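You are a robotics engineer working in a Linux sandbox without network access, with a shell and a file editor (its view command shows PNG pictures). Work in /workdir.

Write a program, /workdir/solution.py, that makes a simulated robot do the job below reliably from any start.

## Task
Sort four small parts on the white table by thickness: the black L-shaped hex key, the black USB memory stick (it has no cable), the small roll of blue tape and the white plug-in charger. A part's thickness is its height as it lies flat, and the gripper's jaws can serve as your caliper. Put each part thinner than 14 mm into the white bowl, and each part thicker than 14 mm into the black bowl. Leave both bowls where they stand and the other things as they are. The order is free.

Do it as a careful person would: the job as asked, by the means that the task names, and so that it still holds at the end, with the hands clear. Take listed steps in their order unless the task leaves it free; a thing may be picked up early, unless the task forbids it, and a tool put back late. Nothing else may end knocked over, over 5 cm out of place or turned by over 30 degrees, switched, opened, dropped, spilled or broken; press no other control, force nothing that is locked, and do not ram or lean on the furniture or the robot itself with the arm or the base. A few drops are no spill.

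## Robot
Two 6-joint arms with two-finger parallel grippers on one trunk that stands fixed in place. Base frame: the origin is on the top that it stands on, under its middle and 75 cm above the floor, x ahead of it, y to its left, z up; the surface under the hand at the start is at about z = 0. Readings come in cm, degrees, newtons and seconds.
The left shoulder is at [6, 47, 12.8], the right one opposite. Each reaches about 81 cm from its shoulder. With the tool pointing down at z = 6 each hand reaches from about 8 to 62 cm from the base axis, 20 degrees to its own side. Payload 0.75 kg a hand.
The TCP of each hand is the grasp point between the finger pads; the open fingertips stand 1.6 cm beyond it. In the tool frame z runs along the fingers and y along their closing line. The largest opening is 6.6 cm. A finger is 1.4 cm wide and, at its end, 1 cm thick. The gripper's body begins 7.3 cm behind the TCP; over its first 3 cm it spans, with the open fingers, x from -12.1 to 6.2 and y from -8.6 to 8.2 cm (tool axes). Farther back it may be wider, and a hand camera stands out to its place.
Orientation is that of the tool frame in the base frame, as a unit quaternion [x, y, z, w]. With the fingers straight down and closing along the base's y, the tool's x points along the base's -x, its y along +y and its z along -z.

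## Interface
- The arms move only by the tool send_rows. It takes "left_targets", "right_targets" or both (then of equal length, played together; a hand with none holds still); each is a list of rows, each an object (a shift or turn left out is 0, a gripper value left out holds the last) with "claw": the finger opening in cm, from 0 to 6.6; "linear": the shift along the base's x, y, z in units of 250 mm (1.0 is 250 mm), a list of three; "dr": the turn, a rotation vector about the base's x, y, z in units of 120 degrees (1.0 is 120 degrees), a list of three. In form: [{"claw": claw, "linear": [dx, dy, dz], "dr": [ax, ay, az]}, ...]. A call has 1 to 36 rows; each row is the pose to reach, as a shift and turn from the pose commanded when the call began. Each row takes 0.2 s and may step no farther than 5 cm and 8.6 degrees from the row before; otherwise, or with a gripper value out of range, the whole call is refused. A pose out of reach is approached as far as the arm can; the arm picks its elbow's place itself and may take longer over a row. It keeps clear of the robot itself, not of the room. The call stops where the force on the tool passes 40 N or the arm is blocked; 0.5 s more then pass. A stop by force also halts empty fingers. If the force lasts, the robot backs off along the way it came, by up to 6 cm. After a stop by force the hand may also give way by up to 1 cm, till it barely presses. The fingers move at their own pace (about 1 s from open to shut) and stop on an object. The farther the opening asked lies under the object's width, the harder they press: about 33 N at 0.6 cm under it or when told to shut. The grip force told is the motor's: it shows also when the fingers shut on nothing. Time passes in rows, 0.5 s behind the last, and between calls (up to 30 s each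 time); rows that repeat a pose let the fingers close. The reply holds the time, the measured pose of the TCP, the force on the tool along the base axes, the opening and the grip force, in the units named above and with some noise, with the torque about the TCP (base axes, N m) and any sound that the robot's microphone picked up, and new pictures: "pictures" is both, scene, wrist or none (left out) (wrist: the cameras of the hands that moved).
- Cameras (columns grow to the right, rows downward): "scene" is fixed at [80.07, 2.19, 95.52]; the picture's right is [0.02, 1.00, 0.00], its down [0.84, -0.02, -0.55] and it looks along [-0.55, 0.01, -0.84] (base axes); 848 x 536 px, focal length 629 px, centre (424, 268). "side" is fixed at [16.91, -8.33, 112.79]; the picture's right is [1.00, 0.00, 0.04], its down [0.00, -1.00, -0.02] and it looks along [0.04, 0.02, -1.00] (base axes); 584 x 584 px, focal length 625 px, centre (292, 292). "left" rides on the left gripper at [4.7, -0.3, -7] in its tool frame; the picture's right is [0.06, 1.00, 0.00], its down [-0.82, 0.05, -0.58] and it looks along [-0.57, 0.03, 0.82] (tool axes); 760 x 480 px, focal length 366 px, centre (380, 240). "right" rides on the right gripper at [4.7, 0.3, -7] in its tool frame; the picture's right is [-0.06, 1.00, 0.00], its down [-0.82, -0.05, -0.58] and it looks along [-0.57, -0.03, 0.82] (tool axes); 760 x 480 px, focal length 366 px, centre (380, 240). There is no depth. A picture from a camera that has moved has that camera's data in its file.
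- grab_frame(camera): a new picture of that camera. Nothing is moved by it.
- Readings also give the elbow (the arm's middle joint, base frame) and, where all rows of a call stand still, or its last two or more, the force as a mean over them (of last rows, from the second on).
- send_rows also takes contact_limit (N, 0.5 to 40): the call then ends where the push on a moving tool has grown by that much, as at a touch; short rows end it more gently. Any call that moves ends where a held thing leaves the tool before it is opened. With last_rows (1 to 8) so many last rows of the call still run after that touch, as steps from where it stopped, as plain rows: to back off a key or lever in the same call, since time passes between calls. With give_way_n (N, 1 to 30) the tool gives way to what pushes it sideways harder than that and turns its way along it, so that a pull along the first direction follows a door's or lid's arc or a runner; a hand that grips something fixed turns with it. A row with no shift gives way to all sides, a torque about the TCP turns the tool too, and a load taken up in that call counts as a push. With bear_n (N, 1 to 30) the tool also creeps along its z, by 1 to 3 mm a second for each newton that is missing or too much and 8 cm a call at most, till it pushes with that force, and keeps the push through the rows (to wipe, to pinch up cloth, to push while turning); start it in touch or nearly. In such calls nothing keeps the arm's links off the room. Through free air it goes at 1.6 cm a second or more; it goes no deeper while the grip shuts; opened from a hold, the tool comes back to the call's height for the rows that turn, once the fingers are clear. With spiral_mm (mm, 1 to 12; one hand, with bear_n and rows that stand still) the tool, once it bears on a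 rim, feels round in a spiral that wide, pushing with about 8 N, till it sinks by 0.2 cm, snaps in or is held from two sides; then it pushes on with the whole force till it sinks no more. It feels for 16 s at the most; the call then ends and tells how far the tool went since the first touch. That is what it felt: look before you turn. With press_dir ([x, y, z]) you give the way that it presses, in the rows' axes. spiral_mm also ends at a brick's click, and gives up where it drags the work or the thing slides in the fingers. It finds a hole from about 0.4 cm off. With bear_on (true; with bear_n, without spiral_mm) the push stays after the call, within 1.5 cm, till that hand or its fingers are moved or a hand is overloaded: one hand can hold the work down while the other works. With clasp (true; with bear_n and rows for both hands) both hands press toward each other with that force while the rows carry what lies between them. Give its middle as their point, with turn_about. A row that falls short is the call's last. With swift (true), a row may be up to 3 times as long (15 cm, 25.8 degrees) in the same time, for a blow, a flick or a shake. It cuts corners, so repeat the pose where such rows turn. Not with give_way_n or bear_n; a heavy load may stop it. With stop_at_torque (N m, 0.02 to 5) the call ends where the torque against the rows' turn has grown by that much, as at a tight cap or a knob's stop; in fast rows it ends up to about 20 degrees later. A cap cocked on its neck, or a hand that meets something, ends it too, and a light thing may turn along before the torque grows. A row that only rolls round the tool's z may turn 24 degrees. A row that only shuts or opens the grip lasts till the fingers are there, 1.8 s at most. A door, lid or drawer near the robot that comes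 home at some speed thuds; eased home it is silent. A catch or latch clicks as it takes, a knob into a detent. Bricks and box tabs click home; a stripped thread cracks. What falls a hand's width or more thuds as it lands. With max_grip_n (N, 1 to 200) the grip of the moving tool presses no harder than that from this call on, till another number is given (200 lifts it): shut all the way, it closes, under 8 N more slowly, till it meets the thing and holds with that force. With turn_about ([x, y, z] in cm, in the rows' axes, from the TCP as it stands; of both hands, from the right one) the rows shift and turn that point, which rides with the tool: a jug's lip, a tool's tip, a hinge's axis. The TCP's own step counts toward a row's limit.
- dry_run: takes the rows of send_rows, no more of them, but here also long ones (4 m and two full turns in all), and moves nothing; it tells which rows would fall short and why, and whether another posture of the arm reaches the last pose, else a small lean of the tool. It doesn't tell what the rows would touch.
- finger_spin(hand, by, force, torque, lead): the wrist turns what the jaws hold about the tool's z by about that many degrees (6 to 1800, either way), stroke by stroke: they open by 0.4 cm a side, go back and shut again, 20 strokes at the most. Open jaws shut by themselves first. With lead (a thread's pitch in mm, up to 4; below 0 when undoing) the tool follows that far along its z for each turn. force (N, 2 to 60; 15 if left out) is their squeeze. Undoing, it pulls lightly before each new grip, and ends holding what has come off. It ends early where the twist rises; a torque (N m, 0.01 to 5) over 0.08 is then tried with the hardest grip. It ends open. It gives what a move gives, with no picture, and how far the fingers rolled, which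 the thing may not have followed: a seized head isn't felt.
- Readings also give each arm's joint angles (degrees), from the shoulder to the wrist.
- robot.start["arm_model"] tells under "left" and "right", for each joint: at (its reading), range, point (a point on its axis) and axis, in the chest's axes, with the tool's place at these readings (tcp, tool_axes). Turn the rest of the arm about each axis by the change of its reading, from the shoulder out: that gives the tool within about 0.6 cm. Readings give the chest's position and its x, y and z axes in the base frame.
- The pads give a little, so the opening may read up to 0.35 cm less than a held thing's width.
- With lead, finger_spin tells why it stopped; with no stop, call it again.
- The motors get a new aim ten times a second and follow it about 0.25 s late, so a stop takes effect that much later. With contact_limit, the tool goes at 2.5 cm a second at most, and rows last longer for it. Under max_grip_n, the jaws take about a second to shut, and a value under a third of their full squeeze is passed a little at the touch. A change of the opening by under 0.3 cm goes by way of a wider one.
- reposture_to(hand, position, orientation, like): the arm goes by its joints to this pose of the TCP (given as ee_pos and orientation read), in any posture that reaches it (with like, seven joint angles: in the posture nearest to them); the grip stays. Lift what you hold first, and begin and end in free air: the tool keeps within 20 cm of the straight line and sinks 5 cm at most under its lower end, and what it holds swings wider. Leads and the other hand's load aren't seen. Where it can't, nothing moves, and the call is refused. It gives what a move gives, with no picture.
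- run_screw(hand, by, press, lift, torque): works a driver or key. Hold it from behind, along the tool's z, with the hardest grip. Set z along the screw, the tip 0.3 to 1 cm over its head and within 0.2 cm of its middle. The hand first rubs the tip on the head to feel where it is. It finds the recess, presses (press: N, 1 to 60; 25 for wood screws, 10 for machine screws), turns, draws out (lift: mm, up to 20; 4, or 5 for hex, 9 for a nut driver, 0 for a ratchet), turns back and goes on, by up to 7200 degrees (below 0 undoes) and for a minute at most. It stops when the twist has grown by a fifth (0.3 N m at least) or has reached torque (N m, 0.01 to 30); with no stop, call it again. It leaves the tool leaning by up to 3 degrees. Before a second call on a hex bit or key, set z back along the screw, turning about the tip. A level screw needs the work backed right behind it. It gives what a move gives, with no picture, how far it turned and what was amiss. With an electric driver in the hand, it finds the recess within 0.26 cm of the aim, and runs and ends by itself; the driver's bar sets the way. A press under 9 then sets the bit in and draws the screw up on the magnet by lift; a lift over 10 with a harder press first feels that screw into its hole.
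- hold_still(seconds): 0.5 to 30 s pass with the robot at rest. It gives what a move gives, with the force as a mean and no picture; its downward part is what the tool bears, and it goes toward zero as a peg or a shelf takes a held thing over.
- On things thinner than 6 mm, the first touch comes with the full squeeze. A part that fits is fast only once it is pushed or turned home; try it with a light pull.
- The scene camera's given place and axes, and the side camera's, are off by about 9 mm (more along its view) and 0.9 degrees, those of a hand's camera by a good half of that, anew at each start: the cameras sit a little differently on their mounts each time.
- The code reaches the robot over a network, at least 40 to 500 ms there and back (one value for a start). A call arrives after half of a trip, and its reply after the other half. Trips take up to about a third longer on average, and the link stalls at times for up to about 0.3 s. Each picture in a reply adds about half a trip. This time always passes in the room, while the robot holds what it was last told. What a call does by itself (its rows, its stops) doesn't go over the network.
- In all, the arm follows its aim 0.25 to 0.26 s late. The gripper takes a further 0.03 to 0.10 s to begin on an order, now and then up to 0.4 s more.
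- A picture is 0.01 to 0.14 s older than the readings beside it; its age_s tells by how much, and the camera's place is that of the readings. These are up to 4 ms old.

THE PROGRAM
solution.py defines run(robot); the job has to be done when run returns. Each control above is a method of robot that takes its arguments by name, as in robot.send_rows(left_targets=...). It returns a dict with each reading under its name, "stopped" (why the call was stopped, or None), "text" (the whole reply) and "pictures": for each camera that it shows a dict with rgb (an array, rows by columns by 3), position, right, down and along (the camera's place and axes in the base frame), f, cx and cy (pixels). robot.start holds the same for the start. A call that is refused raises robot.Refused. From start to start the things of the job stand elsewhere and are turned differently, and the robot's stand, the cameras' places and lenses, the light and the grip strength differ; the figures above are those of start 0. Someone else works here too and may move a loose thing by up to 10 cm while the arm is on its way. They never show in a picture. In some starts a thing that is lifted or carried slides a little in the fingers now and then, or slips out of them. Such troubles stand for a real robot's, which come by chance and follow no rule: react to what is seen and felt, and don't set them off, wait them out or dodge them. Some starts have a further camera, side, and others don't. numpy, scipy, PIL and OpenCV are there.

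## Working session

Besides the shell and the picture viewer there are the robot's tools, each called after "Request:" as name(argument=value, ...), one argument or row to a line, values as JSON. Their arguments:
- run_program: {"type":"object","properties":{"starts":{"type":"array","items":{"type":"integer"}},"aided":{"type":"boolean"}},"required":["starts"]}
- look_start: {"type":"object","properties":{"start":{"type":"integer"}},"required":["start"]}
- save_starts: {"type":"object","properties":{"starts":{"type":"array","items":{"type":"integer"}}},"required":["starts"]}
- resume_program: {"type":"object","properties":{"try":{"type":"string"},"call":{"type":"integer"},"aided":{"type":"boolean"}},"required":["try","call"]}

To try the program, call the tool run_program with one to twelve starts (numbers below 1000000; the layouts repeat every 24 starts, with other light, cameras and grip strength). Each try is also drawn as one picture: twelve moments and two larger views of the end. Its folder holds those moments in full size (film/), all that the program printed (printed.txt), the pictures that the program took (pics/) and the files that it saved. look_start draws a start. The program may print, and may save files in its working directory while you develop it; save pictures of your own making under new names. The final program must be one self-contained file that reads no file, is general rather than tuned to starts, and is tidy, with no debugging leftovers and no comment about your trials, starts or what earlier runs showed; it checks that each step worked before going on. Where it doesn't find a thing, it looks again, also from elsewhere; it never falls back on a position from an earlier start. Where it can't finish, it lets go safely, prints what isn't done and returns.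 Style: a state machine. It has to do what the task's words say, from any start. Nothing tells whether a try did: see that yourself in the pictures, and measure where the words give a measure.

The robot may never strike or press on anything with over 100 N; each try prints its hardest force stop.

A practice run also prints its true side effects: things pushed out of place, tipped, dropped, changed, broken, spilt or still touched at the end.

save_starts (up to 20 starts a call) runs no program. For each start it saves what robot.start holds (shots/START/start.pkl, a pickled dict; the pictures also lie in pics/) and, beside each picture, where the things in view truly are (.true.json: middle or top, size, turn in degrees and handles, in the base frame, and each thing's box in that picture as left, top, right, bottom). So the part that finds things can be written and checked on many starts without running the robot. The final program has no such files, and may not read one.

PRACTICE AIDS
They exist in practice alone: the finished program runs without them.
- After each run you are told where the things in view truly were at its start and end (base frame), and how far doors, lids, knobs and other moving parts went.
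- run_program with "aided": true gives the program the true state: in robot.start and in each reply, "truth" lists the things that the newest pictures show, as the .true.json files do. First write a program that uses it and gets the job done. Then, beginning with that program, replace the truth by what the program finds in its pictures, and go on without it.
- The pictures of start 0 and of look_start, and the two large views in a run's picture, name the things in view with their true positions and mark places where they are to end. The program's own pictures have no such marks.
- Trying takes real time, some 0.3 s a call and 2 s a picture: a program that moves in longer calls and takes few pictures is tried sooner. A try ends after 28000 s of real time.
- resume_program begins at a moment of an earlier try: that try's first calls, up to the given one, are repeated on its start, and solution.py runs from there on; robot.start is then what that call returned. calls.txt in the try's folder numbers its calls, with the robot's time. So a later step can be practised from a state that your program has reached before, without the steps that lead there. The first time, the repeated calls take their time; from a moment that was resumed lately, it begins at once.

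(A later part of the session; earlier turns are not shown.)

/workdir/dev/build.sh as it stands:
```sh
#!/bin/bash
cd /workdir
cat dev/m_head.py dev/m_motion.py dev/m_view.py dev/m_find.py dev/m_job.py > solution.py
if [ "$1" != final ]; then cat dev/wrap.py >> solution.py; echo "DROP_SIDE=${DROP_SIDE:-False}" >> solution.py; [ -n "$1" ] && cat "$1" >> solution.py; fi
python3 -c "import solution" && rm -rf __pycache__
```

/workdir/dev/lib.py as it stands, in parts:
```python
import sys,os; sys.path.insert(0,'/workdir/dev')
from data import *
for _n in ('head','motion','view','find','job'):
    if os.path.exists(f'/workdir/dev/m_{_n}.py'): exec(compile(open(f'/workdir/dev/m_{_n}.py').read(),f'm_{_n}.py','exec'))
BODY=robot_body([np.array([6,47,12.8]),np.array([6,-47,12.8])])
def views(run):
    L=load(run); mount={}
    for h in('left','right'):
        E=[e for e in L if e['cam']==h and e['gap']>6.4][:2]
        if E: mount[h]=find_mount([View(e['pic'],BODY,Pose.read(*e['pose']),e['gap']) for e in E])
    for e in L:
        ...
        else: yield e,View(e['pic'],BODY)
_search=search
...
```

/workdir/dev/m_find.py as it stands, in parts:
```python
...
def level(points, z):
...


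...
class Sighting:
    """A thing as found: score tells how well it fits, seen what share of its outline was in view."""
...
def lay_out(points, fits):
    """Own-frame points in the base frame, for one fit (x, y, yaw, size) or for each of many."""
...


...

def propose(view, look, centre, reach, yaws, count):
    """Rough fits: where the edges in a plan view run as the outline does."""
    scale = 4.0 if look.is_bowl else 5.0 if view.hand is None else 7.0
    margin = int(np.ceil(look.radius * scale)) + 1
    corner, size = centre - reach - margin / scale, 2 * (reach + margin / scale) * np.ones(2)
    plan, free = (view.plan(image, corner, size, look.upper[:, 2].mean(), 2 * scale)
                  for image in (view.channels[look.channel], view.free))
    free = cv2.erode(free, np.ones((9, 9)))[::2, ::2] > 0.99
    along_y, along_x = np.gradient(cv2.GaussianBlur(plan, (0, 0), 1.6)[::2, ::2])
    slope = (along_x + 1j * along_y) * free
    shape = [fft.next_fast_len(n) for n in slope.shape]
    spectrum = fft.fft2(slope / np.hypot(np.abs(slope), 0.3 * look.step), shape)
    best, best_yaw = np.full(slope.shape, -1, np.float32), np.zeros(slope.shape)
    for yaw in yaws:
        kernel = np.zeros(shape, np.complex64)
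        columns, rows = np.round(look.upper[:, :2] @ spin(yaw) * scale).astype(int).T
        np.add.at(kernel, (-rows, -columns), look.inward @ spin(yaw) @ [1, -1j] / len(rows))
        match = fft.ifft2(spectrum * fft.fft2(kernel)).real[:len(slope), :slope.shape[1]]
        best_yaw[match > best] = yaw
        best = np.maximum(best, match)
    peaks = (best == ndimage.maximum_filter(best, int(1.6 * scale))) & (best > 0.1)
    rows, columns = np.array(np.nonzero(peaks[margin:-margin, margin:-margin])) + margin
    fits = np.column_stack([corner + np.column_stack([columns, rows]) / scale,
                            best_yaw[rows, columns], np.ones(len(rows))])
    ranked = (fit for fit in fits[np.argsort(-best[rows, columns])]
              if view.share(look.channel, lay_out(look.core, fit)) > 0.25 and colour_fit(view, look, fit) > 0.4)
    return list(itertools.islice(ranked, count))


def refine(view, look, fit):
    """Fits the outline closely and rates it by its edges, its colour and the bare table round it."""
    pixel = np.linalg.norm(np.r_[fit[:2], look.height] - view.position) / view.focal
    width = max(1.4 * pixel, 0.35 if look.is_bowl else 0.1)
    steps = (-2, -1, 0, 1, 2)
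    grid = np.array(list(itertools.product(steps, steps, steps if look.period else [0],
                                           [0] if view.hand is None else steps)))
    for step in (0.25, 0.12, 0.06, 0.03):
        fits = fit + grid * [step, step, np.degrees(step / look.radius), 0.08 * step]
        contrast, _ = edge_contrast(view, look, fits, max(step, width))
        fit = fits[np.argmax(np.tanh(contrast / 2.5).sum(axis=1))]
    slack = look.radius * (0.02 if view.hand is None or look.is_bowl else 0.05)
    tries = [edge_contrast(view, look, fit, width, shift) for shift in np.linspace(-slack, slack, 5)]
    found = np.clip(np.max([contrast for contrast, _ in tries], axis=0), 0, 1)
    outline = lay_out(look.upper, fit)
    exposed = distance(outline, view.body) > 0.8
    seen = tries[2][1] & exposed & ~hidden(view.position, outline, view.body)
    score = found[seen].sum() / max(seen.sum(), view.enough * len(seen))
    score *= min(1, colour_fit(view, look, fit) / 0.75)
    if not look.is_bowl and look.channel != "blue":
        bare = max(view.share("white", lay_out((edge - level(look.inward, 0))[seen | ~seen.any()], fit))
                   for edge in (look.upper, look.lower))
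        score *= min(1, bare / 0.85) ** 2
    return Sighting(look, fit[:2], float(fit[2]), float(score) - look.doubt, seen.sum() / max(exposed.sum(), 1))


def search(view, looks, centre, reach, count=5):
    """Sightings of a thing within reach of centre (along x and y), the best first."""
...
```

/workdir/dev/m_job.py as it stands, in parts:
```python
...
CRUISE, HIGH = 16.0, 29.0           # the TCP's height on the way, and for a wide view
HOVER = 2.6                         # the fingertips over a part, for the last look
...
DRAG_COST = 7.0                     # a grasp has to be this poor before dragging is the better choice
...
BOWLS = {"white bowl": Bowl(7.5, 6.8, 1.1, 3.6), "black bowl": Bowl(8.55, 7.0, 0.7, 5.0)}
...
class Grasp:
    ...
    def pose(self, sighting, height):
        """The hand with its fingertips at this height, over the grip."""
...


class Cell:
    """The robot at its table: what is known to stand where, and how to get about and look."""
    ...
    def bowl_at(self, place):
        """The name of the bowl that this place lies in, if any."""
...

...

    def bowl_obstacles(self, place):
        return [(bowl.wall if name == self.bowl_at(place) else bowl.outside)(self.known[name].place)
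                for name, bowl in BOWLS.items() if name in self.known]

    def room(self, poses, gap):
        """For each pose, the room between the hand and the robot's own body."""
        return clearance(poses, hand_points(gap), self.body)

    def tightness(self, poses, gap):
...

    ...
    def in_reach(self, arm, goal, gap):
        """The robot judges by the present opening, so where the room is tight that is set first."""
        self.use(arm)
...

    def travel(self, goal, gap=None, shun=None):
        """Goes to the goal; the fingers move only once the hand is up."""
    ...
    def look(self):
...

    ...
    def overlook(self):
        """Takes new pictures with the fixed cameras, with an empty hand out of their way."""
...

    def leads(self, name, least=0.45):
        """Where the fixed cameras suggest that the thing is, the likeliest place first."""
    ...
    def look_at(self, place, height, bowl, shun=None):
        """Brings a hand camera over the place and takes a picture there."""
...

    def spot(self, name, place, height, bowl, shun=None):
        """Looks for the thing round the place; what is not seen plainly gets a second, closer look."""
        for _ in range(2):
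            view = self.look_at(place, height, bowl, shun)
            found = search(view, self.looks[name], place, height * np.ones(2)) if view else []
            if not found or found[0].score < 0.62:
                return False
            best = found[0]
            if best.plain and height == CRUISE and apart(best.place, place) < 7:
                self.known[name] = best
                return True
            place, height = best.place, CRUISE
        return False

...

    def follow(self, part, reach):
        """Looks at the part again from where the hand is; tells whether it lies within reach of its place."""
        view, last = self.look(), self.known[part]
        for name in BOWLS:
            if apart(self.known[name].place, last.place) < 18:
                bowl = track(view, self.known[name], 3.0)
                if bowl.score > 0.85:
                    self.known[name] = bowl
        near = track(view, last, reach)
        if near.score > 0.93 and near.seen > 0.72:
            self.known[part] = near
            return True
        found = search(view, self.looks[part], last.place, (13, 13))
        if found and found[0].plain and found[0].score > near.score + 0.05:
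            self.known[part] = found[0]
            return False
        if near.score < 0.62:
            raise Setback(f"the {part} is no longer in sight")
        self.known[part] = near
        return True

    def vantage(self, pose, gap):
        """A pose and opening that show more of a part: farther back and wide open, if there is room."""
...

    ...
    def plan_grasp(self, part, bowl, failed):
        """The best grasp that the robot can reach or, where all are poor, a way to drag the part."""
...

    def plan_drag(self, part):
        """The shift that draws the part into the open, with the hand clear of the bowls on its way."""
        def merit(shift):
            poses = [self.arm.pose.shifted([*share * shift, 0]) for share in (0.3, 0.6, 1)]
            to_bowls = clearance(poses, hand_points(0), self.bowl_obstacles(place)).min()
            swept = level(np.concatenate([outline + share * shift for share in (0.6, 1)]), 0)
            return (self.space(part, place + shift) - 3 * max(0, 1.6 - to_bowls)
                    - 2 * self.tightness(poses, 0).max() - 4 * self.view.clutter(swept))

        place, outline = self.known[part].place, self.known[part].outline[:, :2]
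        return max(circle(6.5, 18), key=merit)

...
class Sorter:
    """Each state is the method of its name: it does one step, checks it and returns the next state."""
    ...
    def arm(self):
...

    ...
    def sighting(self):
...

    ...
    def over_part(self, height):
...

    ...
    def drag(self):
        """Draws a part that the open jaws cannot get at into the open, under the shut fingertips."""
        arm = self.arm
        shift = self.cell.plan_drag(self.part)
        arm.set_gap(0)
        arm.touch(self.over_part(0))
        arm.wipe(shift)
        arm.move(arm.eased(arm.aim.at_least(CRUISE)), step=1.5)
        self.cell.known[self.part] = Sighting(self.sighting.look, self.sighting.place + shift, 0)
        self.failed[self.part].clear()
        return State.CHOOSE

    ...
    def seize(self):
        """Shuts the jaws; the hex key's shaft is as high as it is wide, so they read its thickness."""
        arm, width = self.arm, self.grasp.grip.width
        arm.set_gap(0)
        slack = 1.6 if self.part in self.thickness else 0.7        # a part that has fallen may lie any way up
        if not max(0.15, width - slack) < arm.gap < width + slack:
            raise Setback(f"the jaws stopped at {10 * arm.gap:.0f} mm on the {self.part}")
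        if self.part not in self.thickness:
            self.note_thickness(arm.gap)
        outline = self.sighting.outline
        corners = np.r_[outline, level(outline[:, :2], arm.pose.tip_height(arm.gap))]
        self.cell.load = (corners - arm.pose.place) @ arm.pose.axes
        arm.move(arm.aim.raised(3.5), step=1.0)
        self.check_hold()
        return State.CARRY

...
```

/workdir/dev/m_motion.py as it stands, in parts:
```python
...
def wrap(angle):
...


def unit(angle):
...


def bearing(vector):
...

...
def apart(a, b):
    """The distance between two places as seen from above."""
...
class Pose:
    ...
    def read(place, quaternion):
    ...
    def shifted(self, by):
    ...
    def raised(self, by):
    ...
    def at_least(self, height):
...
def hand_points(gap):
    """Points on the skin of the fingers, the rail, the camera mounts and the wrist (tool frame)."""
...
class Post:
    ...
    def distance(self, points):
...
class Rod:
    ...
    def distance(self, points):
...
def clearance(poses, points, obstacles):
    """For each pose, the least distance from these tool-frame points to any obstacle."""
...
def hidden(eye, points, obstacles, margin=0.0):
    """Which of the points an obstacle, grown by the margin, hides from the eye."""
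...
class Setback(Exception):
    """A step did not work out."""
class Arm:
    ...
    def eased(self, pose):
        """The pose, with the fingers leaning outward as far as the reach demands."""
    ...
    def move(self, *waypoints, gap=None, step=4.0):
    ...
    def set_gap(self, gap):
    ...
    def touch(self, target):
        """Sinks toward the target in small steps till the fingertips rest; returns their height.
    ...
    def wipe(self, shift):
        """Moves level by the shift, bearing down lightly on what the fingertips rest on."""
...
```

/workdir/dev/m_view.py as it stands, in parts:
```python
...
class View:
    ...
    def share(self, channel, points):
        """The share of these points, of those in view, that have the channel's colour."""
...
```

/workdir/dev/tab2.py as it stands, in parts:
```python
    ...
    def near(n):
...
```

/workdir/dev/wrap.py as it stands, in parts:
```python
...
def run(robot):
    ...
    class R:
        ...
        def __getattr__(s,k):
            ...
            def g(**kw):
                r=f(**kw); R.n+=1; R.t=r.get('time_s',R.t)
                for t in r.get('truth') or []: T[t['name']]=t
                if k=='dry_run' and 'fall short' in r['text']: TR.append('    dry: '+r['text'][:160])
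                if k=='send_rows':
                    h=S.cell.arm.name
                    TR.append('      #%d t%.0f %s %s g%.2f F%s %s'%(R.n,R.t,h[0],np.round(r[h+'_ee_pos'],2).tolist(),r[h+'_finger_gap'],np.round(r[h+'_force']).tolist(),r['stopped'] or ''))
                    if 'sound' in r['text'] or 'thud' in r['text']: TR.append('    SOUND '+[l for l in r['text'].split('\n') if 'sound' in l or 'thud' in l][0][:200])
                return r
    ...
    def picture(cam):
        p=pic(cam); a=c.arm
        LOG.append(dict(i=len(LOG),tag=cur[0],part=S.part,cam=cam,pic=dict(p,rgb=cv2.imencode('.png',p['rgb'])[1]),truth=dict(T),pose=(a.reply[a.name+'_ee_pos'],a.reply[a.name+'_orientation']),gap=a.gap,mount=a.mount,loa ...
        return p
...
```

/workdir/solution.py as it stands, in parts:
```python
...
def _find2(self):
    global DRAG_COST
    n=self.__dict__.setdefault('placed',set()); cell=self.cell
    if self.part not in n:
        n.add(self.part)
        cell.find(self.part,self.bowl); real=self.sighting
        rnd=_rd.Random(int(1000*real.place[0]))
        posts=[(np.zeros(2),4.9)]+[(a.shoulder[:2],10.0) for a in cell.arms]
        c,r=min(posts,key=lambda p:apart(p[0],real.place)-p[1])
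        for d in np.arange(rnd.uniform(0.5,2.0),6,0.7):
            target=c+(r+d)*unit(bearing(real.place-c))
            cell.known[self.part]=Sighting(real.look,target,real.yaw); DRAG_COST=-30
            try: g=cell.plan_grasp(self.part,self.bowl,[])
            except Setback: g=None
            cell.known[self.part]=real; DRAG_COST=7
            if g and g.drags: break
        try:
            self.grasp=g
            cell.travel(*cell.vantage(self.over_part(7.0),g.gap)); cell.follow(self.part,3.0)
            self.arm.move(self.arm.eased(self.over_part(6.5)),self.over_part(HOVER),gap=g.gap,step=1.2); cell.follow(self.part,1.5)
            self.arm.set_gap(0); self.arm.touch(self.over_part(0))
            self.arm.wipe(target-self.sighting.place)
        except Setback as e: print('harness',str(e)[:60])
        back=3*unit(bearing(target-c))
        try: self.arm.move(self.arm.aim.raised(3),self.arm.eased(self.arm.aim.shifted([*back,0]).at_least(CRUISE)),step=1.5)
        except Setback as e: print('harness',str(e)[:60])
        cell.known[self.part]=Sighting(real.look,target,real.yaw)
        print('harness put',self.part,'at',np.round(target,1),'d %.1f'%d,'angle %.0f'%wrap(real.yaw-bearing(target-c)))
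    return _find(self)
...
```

```bash
cd /workdir && ls -la runs/*/log.pkl | awk '{print $5/1e6, $9}' | tail -22; grep -v "^      #" runs/018_start19/trace.txt | cut -c1-130 | sed -n 14,60p
```

```text
9.53875 runs/006_start4/log.pkl
27.0386 runs/008_start5/log.pkl
14.4519 runs/009_start0/log.pkl
14.2199 runs/009_start21/log.pkl
16.6139 runs/009_start4/log.pkl
15.9887 runs/009_start5/log.pkl
13.2775 runs/013_start10/log.pkl
12.8853 runs/013_start13/log.pkl
18.5098 runs/013_start14/log.pkl
15.3973 runs/013_start18/log.pkl
12.7808 runs/013_start22/log.pkl
17.0379 runs/013_start4/log.pkl
14.4091 runs/015_start1/log.pkl
17.4591 runs/015_start10/log.pkl
14.0579 runs/015_start11/log.pkl
13.0533 runs/015_start2/log.pkl
13.1581 runs/015_start6/log.pkl
16.8866 runs/015_start8/log.pkl
13.3316 runs/015_start9/log.pkl
22.4119 runs/016_start16/log.pkl
24.8301 runs/017_start19/log.pkl
19.4925 runs/018_start23/log.pkl
    p4 wrist white bowl: [L1 0.96 s0.71 e[0.1, -1.4]] [L0 0.94 s0.67 e[0.2, -1.3]]
    p5 wrist black bowl: [L0 1.00 s0.77 e[-0.1, 0.8]]
CHOOSE None #14 t27
FIND charger #14 t27
    p6 wrist charger: [L0 1.00 s1.00 e[0.2, 0.6]] [L0 0.44 s1.00 e[9.4, 15.0]]
    dry: left hand would fall short: row 8, 9, 10, 11 (row 8: the arm would meet the robot's body; short by 0.5 cm and 0.0 degrees
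    dry: left hand would fall short: row 11, 12, 13 (row 11: the arm would meet the robot's body; short by 2.1 cm and 0.0 degrees;
    dry: left hand would fall short: row 12, 13, 14 (row 12: the arm would meet the robot's body; short by 2.0 cm and 0.0 degrees;
    dry: left hand would fall short: row 8, 9, 10, 11 (row 8: the arm would meet the robot's body; short by 0.7 cm and 0.0 degrees
    dry: left hand would fall short: row 10, 11, 12, 13 (row 10: the arm would meet the robot's body; short by 0.7 cm and 0.0 degr
    dry: left hand would fall short: row 9, 10, 11, 12 (row 9: the arm would meet the robot's body; short by 0.8 cm and 0.0 degree
    dry: left hand would fall short: row 10, 11, 12, 13 (row 10: the arm would meet the robot's body; short by 0.4 cm and 0.0 degr
    dry: left hand would fall short: row 10, 11, 12, 13 (row 10: the arm would meet the robot's body; short by 0.6 cm and 0.0 degr
    dry: left hand would fall short: row 12, 13, 14, 15 (row 12: the arm would meet the robot's body; short by 0.7 cm and 0.0 degr
    dry: left hand would fall short: row 12, 13, 14, 15 (row 12: the arm would meet the robot's body; short by 0.7 cm and 0.0 degr
    dry: left hand would fall short: row 11, 12, 13, 14 (row 11: the arm would meet the robot's body; short by 0.8 cm and 0.0 degr
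    dry: left hand would fall short: row 13, 14, 15 (row 13: the arm would meet the robot's body; short by 2.0 cm and 0.0 degrees;
    dry: left hand would fall short: row 11, 12, 13, 14 (row 11: the arm would meet the robot's body; short by 0.5 cm and 0.0 degr
    dry: left hand would fall short: row 9, 10, 11, 12 (row 9: the arm would meet the robot's body; short by 0.6 cm and 0.0 degree
    dry: left hand would fall short: row 14, 15, 16, 17 (row 14: the arm would meet the robot's body; short by 0.6 cm and 0.0 degr
    dry: left hand would fall short: row 14, 15, 16 (row 14: the arm would meet the robot's body; short by 1.8 cm and 0.0 degrees;
    dry: left hand would fall short: row 13, 14, 15, 16 (row 13: the arm would meet the robot's body; short by 0.8 cm and 0.0 degr
    dry: left hand would fall short: row 15, 16, 17, 18 (row 15: the arm would meet the robot's body; short by 0.6 cm and 0.0 degr
    dry: left hand would fall short: row 13, 14, 15, 16 (row 13: the arm would meet the robot's body; short by 0.3 cm and 0.0 degr
    dry: left hand would fall short: row 15, 16, 17, 18 (row 15: the arm would meet the robot's body; short by 0.6 cm and 0.0 degr
    dry: left hand would fall short: row 10, 11, 12, 13 (row 10: the arm would meet the robot's body; short by 0.7 cm and 0.0 degr
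    dry: left hand would fall short: row 17, 18, 19, 20 (row 17: the arm would meet the robot's body; short by 0.6 cm and 0.0 degr
    dry: left hand would fall short: row 7, 8, 9, 10 (row 7: the arm would meet the robot's body; short by 0.7 cm and 0.0 degrees;
    dry: left hand would fall short: row 18, 19, 20 (row 18: the arm would meet the robot's body; short by 1.9 cm and 0.0 degrees;
    dry: left hand would fall short: row 15, 16, 17, 18 (row 15: the arm would meet the robot's body; short by 0.7 cm and 0.0 degr
    dry: left hand would fall short: row 12, 13, 14, 15, 16 (row 12: the arm would meet the robot's body; short by 0.9 cm and 0.0 
    dry: left hand would fall short: row 12, 13, 14, 15, 16 (row 12: the arm would meet the robot's body; short by 0.9 cm and 0.0 
    dry: left hand would fall short: row 10, 11, 12, 13, 14 (row 10: the arm would meet the robot's body; short by 0.9 cm and 0.0 
    dry: left hand would fall short: row 10, 11, 12, 13, 14 (row 10: the arm would meet the robot's body; short by 0.9 cm and 0.0 
    dry: left hand would fall short: row 11, 12, 13, 14, 15 (row 11: the arm would meet the robot's body; short by 0.5 cm and 0.0 
    dry: left hand would fall short: row 14, 15, 16, 17, 18 (row 14: the arm would meet the robot's body; short by 0.9 cm and 0.0 
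    dry: left hand would fall short: row 11, 12, 13, 14, 15 (row 11: the arm would meet the robot's body; short by 0.5 cm and 0.0 
    dry: left hand would fall short: row 14, 15, 16, 17, 18 (row 14: the arm would meet the robot's body; short by 0.9 cm and 0.0 
    dry: left hand would fall short: row 11, 12, 13, 14, 15 (row 11: the arm would meet the robot's body; short by 0.5 cm and 0.0 
    dry: left hand would fall short: row 10, 11, 12, 13, 14 (row 10: the arm would meet the robot's body; short by 0.9 cm and 0.0 
    dry: left hand would fall short: row 12, 13, 14, 15, 16 (row 12: the arm would meet the robot's body; short by 0.9 cm and 0.0 
    dry: left hand would fall short: row 12, 13, 14, 15, 16 (row 12: the arm would meet the robot's body; short by 0.5 cm and 0.0 
    dry: left hand would fall short: row 15, 16, 17, 18, 19 (row 15: the arm would meet the robot's body; short by 1.0 cm and 0.0 
    dry: left hand would fall short: row 12, 13, 14, 15, 16 (row 12: the arm would meet the robot's body; short by 0.9 cm and 0.0 
    dry: left hand would fall short: row 12, 13, 14, 15, 16 (row 12: the arm would meet the robot's body; short by 0.5 cm and 0.0 
    dry: left hand would fall short: row 15, 16, 17, 18, 19 (row 15: the arm would meet the robot's body; short by 1.0 cm and 0.0 
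    dry: left hand would fall short: row 27, 28, 29, 30, 31 (row 27: the arm would meet the robot's body; short by 0.7 cm and 0.0 
```

```bash
cd /workdir && for s in 19 20; do grep -n -B9 -A6 "SETBACK a move ended early: stopped in row [45]" runs/018_start$s/trace.txt | cut -c1-130; grep -n "grasp " runs/018_start$s/trace.txt; done
```

```text
325-      #361 t489 l [7.79, 3.59, 1.68] g2.89 F[0.0, 10.0, 12.0] 
326-      #362 t490 l [7.78, 3.58, 1.68] g2.86 F[-1.0, 4.0, 6.0] 
327-      #363 t491 l [7.77, 3.58, 1.68] g2.87 F[-1.0, 3.0, 5.0] 
328-      #364 t492 l [7.77, 3.58, 1.68] g2.88 F[-1.0, -2.0, 0.0] 
329-SEIZE tape #364 t492
330-      #365 t494 l [7.75, 3.61, 1.68] g1.70 F[-1.0, -3.0, 4.0] 
331-      #366 t495 l [7.79, 4.49, 2.78] g1.67 F[-2.0, -4.0, -17.0] 
332-CARRY tape #366 t495
333-      #368 t497 l [7.77, 3.91, 12.57] g0.00 F[-0.0, -2.0, 5.0] stopped in row 5 (left hand): the held thing left the tool; the
334:  SETBACK a move ended early: stopped in row 5 (left hand): the held thing left the tool; the commanded pose is now the measur
335-RECOVER tape #368 t497
336-      #369 t498 l [7.76, 3.92, 12.42] g0.00 F[0.0, -1.0, 6.0] 
337-      #370 t500 l [7.78, 3.88, 12.38] g3.19 F[-0.0, -2.0, 6.0] 
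338-      #371 t501 l [7.78, 4.04, 14.14] g3.19 F[0.0, -2.0, -8.0] 
339-CHOOSE tape #371 t501
340-FIND tape #371 t501
292:    grasp left pt[2.3, -0.8] roll-22 tilt(35, 0) gap2.9 cost4.8
352:    grasp left pt[2.4, 0.0] roll-6 tilt(0, 0) gap3.6 cost0.0
575:    grasp right pt[1, 0] roll62 tilt(0, 0) gap2.8 cost1.4
268-      #312 t482 l [9.13, 1.97, 1.65] g2.88 F[3.0, 8.0, 16.0] 
269-      #313 t483 l [9.11, 1.98, 1.64] g2.88 F[1.0, 4.0, 6.0] 
270-      #314 t484 l [9.11, 1.98, 1.64] g2.88 F[-1.0, 1.0, 4.0] 
271-      #315 t485 l [9.1, 1.99, 1.64] g2.90 F[-3.0, 0.0, 1.0] 
272-SEIZE tape #315 t485
273-      #316 t486 l [9.28, 1.99, 1.66] g1.72 F[1.0, -2.0, 4.0] 
274-      #317 t488 l [9.05, 3.01, 2.58] g1.71 F[-1.0, -6.0, -19.0] 
275-CARRY tape #317 t488
276-      #319 t490 l [9.78, 2.87, 4.55] g1.57 F[4.0, -1.0, 6.0] stopped in row 4 (left hand): the force on the tool passed its li
277:  SETBACK a move ended early: stopped in row 4 (left hand): the force on the tool passed its limit at 40 N (the readings are f
278-RECOVER tape #319 t490
279-      #320 t491 l [9.76, 2.81, 4.45] g1.51 F[4.0, 0.0, 6.0] 
280-      #321 t493 l [9.42, 2.82, 14.12] g1.50 F[1.0, 0.0, -9.0] 
281-CARRY tape #321 t493
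282-      #323 t498 l [39.44, 9.58, 15.65] g1.50 F[-14.0, 15.0, -8.0] 
283-    p85 wrist black bowl: [L0 0.97 s0.50 e[-0.1, 0.3]] [L0 0.50 s0.48 e[-1.6, -2.0]]
236:    grasp left pt[2.3, -0.8] roll-24 tilt(35, 0) gap2.9 cost1.6
331:    grasp right pt[-1.2, 0.0] roll-100 tilt(-24, 0) gap4.1 cost4.8
480:    grasp right pt[2.5, 0.0] roll3 tilt(-12, 0) gap2.3 cost0.6
661:    grasp right pt[1, 0] roll40 tilt(0, 0) gap2.8 cost0.3
```

```bash
cd /workdir && grep -v "^      #\|dry:" runs/018_start19/trace.txt | cut -c1-120 | awk 'NR>=18 && NR<=34'; echo ...; grep -v "^      #\|dry:" runs/018_start19/trace.txt | cut -c1-120 | grep -A14 "^FIND USB" | head -22; echo; grep -v "^      #\|dry:" runs/018_start20/trace.txt | cut -c1-120 | awk 'NR>=19 && NR<=30'; grep "bowl:" runs/018_start19/trace.txt | grep "wrist white" | cut -c1-100
```

```text
    p6 wrist charger: [L0 1.00 s1.00 e[0.2, 0.6]] [L0 0.44 s1.00 e[9.4, 15.0]]
    p7 track blackB: [0.91 s0.35 d[-1.8, 1.1]]
    p7 track white: [1.00 s1.00 d[-0.1, -0.1]]
    p8 track blackB: [0.31 s0.15 d[0.7, 0.2]]
    p8 track white: [0.81 s0.86 d[0.1, -0.1]]
    p8 wrist charger: [L0 0.82 s0.86 e[0.3, 0.5]] [L0 0.38 s0.74 e[4.5, 4.6]]
    p9 wrist charger: [L0 0.64 s1.00 e[0.4, 0.7]] [L0 0.31 s1.00 e[-4.1, -0.5]]
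    p10 wrist charger: [L0 0.63 s1.00 e[0.3, 0.7]] [L0 0.34 s1.00 e[-4.0, -0.6]]
    p11 wrist charger: [L0 0.81 s1.00 e[0.8, 0.3]] [L0 0.59 s1.00 e[20.3, -2.2]]
    p12 wrist charger: [L0 0.60 s1.00 e[0.3, 0.7]] [L0 0.44 s1.00 e[16.9, -7.8]]
    p14 fixed charger: [L0 0.75 s1.00 e[2.0, -0.3]] [L0 0.62 s0.79 e[4.2, -75.9]]
    p14 fixed charger: [L0 0.71 s1.00 e[-0.3, 0.5]] [L0 0.20 s1.00 e[31.3, -15.0]]
    p15 wrist charger: [L0 0.62 s1.00 e[0.4, 0.8]] [L0 0.39 s1.00 e[17.5, 13.9]]
    p16 wrist charger: [L0 0.47 s1.00 e[10.0, -60.7]] [L0 0.46 s1.00 e[3.7, -76.7]]
    p17 wrist charger: [L0 0.71 s0.76 e[-2.7, -53.6]] [L0 0.58 s1.00 e[23.8, -90.1]]
    p18 wrist charger: [L0 0.55 s1.00 e[-12.1, -54.9]] [L0 0.46 s1.00 e[-5.4, -52.5]]
    p19 wrist charger: [L0 0.57 s1.00 e[24.3, -89.0]] [L0 0.49 s1.00 e[5.5, -58.0]]
...
FIND USB stick #414 t548
    p87 wrist USB stick: [L0 1.00 s1.00 e[0.5, -1.7]] [L0 0.76 s0.56 e[-4.7, -7.1]]
    p88 track creamB: [0.00 s0.19 d[-0.9, 0.4]]
    p88 track dark: [0.93 s1.00 d[-1.2, 1.0]]
    p89 track creamB: [0.00 s0.10 d[-0.3, 0.7]]
    p89 track dark: [0.78 s1.00 d[0.3, 0.1]]
    p89 wrist USB stick: [L0 0.78 s1.00 e[-0.4, -0.6]] [L0 0.67 s1.00 e[1.9, -0.8]]
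    p90 wrist USB stick: [L0 0.63 s1.00 e[1.5, -1.8]] [L0 0.62 s1.00 e[0.8, -1.7]]
    p91 wrist USB stick: [L0 0.59 s1.00 e[0.8, -1.5]] [L0 0.49 s1.00 e[-2.6, -1.0]]
    p92 wrist USB stick: [L0 0.72 s0.31 e[-14.8, 1.7]] [L0 0.68 s1.00 e[0.8, -2.0]]
    p94 fixed USB stick: [L0 0.80 s1.00 e[1.3, -0.4]] [L0 0.10 s1.00 e[43.5, -39.2]]
    p94 fixed USB stick: [L0 0.01 s1.00 e[32.9, 9.3]] [L0 0.00 s1.00 e[31.2, 13.9]]
    p95 wrist USB stick: [L0 0.61 s1.00 e[1.9, -1.8]] [L0 0.60 s1.00 e[0.7, -1.5]]
    p96 wrist USB stick: [L0 0.59 s1.00 e[31.5, -42.8]] [L0 0.58 s1.00 e[31.8, -43.4]]
    p97 wrist USB stick: [L0 0.38 s1.00 e[29.8, -37.2]] [L0 0.37 s1.00 e[30.0, -34.0]]
--
FIND USB stick #502 t678
    p110 fixed USB stick: [L0 0.78 s1.00 e[1.3, -0.4]] [L0 0.16 s1.00 e[53.0, 19.2]]
    p110 fixed USB stick: [L0 0.01 s1.00 e[33.0, 9.2]] [L0 0.00 s1.00 e[31.2, 13.9]]
    p111 wrist USB stick: [L0 0.61 s1.00 e[1.9, -1.8]] [L0 0.57 s1.00 e[0.7, -1.5]]
    p112 wrist USB stick: [L0 0.58 s1.00 e[31.2, -41.9]] [L0 0.57 s1.00 e[31.8, -43.7]]
    p113 wrist USB stick: [L0 0.38 s1.00 e[30.1, -33.9]] [L0 0.37 s1.00 e[29.8, -36.6]]

    p7 track white: [1.00 s1.00 d[-0.0, -0.1]]
    p8 track white: [0.99 s0.81 d[0.2, 0.0]]
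    p9 wrist charger: [L0 0.66 s1.00 e[-0.0, 0.5]] [L0 0.39 s1.00 e[-4.5, 0.5]]
    p10 wrist charger: [L0 0.66 s1.00 e[-0.0, 0.5]] [L0 0.40 s1.00 e[-4.5, 0.4]]
    p11 wrist charger: [L0 0.66 s1.00 e[0.4, 0.3]] [L0 0.58 s1.00 e[29.0, -1.2]]
    p12 wrist charger: [L0 0.66 s1.00 e[-0.1, 0.5]] [L0 0.41 s1.00 e[-4.5, 0.6]]
    p14 fixed charger: [L0 0.54 s1.00 e[29.0, -8.3]] [L0 0.50 s1.00 e[31.2, -17.2]]
    p14 fixed charger: [L0 0.65 s1.00 e[0.7, -1.1]] [L0 0.40 s1.00 e[-9.0, -0.5]]
    p15 wrist charger: [L0 0.65 s1.00 e[0.0, 0.5]] [L0 0.36 s1.00 e[-4.7, 0.5]]
    p16 wrist charger: [L0 0.65 s1.00 e[-0.0, 0.5]] [L0 0.41 s1.00 e[-4.4, 0.5]]
    p17 wrist charger: [L0 0.38 s1.00 e[29.8, -0.8]] [L0 0.29 s1.00 e[28.5, -7.2]]
    p18 wrist charger: [L0 0.39 s0.79 e[25.8, -11.7]] [L0 0.28 s1.00 e[28.3, -14.0]]
    p4 wrist white bowl: [L1 0.96 s0.71 e[0.1, -1.4]] [L0 0.94 s0.67 e[0.2, -1.3]]
    p151 wrist white bowl: [L1 0.95 s0.29 e[0.4, -1.5]] [L0 0.93 s0.27 e[0.1, -1.0]]
    p152 wrist white bowl: [L1 1.00 s0.75 e[0.3, -1.4]] [L0 0.91 s0.73 e[0.4, -1.4]]
```

View /workdir/runs/018_start19/film.png

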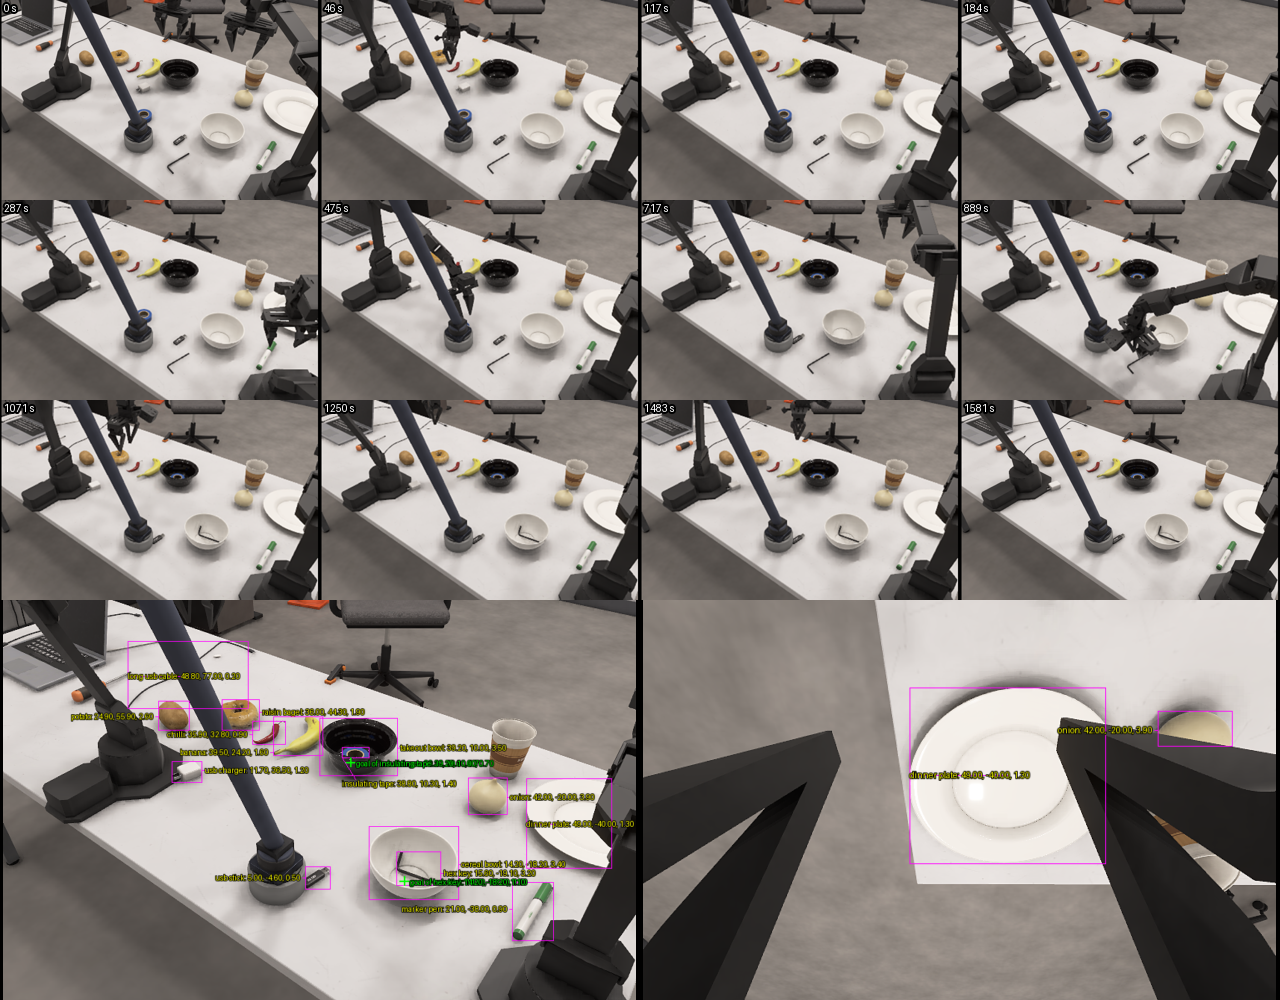

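```bash
cd /workdir && python3 - <<'E'
p='dev/m_find.py'; s=open(p).read()
s=s.replace('''def propose(view''','''def bare_share(view, look, fit, seen):
    """The share of white table round the outline, leaving out the robot's body and its shade."""
    shares = []
    for edge in (look.upper, look.lower):
        ring = lay_out(edge - level(look.inward, 0), fit)
        clear = seen & ~hidden(view.position, ring, view.body, margin=1.8)
        shares.append(view.share("white", ring[clear if clear.mean() > 0.3 else seen | ~seen.any()]))
    return max(shares)


def propose(view''')
s=s.replace('''        bare = max(view.share("white", lay_out((edge - level(look.inward, 0))[seen | ~seen.any()], fit))
                   for edge in (look.upper, look.lower))
        score *= min(1, bare / 0.85) ** 2''','''        score *= min(1, bare_share(view, look, fit, seen) / 0.85) ** 2''')
open(p,'w').write(s)

p='dev/m_job.py'; s=open(p).read()
a=s.index('    def spot(self'); b=s.index('    def follow(self')
s=s[:a]+'''    def spot(self, name, place, height, bowl, shun=None, lenient=False):
        """Looks for the thing round the place; what is not seen plainly gets a second, closer look."""
        for second in (False, True):
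            view = self.look_at(place, height, bowl, shun)
            found = search(view, self.looks[name], place, np.full(2, 11 if lenient else height)) if view else []
            if not found or found[0].score < (0.5 if lenient else 0.62):
                return False
            best = found[0]
            if (best.plain or lenient and second) and height == CRUISE and apart(best.place, place) < 7:
                self.known[name] = best
                return True
            place, height = best.place, CRUISE
        return False

    def places_to_search(self, name):
        """Where to look, from what height, and whether a faint likeness will do.

        First where the thing was last, then at fresh leads, then again where it was, in case it lies
        against something else, and at last all over the table.
        """
        last = [self.known[name].place] if name in self.known else []
        for place in last:
            yield place, CRUISE, False
            yield place, HIGH, False
        self.overlook()
        for lead in self.leads(name)[:4]:
            yield lead.place, CRUISE, False
        for place in last:
            yield place, CRUISE, True
        for y, x in itertools.product((-34, -14, 8, 30), (14, 32, 50)):
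            yield np.array([x, y], float), HIGH, False

    def find(self, name, bowl, shun=None):
        """Finds the thing with a hand camera; bowl is where the hand has to go afterwards."""
        for place, height, lenient in self.places_to_search(name):
            if self.spot(name, place, height, bowl, shun, lenient):
                return
        self.known.pop(name, None)
        raise Setback(f"the {name} was not found")

'''+s[b:]
s=s.replace("        if near.score < 0.62:\n","        if near.score < min(0.62, 0.8 * last.score):\n")
s=s.replace('''    def bowl_obstacles(self, place):
        return [(bowl.wall if name == self.bowl_at(place) else bowl.outside)(self.known[name].place)
                for name, bowl in BOWLS.items() if name in self.known]
''','''    def bowl_obstacles(self, place):
        return [(bowl.wall if name == self.bowl_at(place) else bowl.outside)(self.known[name].place)
                for name, bowl in BOWLS.items() if name in self.known]

    def is_wedged(self, sighting):
        """Whether the part lies so near the robot's body that it could catch there when lifted."""
        return distance(sighting.outline * [1, 1, 0], self.body).min() < 1.5
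''')
s=s.replace('''        self.cell.load = (corners - arm.pose.place) @ arm.pose.axes
        arm.move(arm.aim.raised(3.5), step=1.0)''','''        self.cell.load = (corners - arm.pose.place) @ arm.pose.axes
        if self.cell.is_wedged(self.sighting):
            arm.move(arm.aim.raised(0.4), arm.aim.shifted([*self.cell.way_out(self.part), 1.0]), step=0.8)
        arm.move(arm.aim.raised(3.5), step=1.0)''')
s=s.replace('''    def plan_drag(self, part):
        """The shift that draws''','''    def way_out(self, part):
        """The shift that draws''')
s=s.replace("self.cell.plan_drag(self.part)","self.cell.way_out(self.part)")
s=s.replace("hand_points(0), self.bowl_obstacles(place))","hand_points(self.arm.gap), self.bowl_obstacles(place))").replace("self.tightness(poses, 0).max() - 4","self.tightness(poses, self.arm.gap).max() - 4")
open(p,'w').write(s)
E
cat > dev/x_tight.py <<'E'

# tight harness: each part is first dragged up to the mast or an arm's base, then sorted as usual
import random as _rd
_find=Sorter.find
def _find2(self):
    global DRAG_COST
    n=self.__dict__.setdefault('placed',set()); cell=self.cell
    if self.part not in n:
        n.add(self.part)
        cell.find(self.part,self.bowl); real=self.sighting
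        rnd=_rd.Random(int(1000*real.place[0]))
        posts=[(np.zeros(2),4.9)]+[(a.shoulder[:2],10.0) for a in cell.arms]
        c,r=min(posts,key=lambda p:apart(p[0],real.place)-p[1])
        for d in np.arange(rnd.uniform(0.5,2.5)+(r>5)*.7,6,0.7):
            target=c+(r+d)*unit(bearing(real.place-c))
            cell.known[self.part]=Sighting(real.look,target,real.yaw); DRAG_COST=-30
            try: g=cell.plan_grasp(self.part,self.bowl,[])
            except Setback: g=None
            cell.known[self.part]=real; DRAG_COST=7
            if g and g.drags: break
        if g is None or clearance([g.pose(real,real.look.height)],hand_points(2.3),cell.bowl_obstacles(real.place))[0]<1.5 or not cell.in_reach(g.arm,g.pose(real,real.look.height),g.gap):
            print('harness skips',self.part); return _find(self)
        try:
            self.grasp=g
            cell.travel(*cell.vantage(self.over_part(7.0),g.gap)); cell.follow(self.part,3.0)
            self.arm.move(self.arm.eased(self.over_part(6.5)),self.over_part(HOVER),gap=g.gap,step=1.2); cell.follow(self.part,1.5)
            self.arm.set_gap(0); self.arm.touch(self.over_part(0))
            self.arm.wipe(target-self.sighting.place)
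        except Setback as e: print('harness',str(e)[:60])
        back=3*unit(bearing(target-c))
        try: self.arm.move(self.arm.aim.raised(3),self.arm.eased(self.arm.aim.shifted([*back,0]).at_least(CRUISE)),step=1.5)
        except Setback as e: print('harness',str(e)[:60])
        cell.known[self.part]=Sighting(real.look,target+5*unit(bearing(target-c)),real.yaw)
        print('harness put',self.part,'at',np.round(target,1),'d %.1f'%d,'angle %.0f'%wrap(real.yaw-bearing(target-c)))
    return _find(self)
Sorter.find=_find2
MAX_ATTEMPTS=4
_places=Cell.places_to_search
Cell.places_to_search=lambda self,name: itertools.islice(_places(self,name),7 if name in self.known else 0)
E
sed -i "s/if k=='dry_run' and 'fall short' in r\['text'\]: TR.append('    dry: '+r\['text'\]\[:160\])/if k=='dry_run' and 'fall short' in r['text']: TR.append('      #dry: '+r['text'][:160])/" dev/wrap.py
sed -i "s/rgb=cv2.imencode('.png',p\['rgb'\])\[1\]/rgb=cv2.imencode('.jpg',p['rgb'],[1,97,cv2.IMWRITE_JPEG_SAMPLING_FACTOR,cv2.IMWRITE_JPEG_SAMPLING_FACTOR_444])[1]/" dev/wrap.py
python3 -c "import cv2; print(cv2.IMWRITE_JPEG_SAMPLING_FACTOR_444)"; dev/build.sh dev/x_tight.py; export OMP_NUM_THREADS=1; python3 dev/ev_fixed.py 0 20 "hex key,USB stick,charger" > /tmp/f1.txt 2>&1 & python3 dev/ev_fixed.py 20 40 "hex key,USB stick,charger" > /tmp/f2.txt 2>&1; wait; cat /tmp/f1.txt /tmp/f2.txt
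```

```text
1118481
77.56910347938538
hex key true [0.87 0.99 1.   1.  ] false [0.53 0.55 0.62 0.93] err [0.9 2.6 4.1]
    []
USB stick true [0.95 0.96 0.98 1.  ] false [0.38 0.62 0.85 0.86] err [0.9 2.5 3.7]
    []
charger true [0.   0.87 0.95 0.99] false [0.44 0.67 0.71 0.78] err [0.9 2.9 3.7]
    [(14, 'scene', 0, 0.61, [23.0, -50.0]), (19, 'scene', 0.47, 0.4, [36.0, 17.0])]
76.6890025138855
hex key true [0.51 0.98 1.   1.  ] false [0.54 0.62 0.77 0.95] err [1.2 2.4 4.5]
    [(27, 'scene', 0.51, 0.95, [14.0, -21.0])]
USB stick true [0.91 0.96 0.98 1.  ] false [0.29 0.74 0.83 0.98] err [1.2 2.3 4.9]
    [(23, 'scene', 1.0, 0.98, [2.0, 37.0])]
charger true [0.09 0.81 0.97 1.  ] false [0.57 0.71 0.74 0.77] err [1.2 2.6 4.2]
    [(25, 'side', 0.09, 0.22, [-5.0, -38.0]), (35, 'scene', 0.74, 0.77, [41.0, -11.0])]
```

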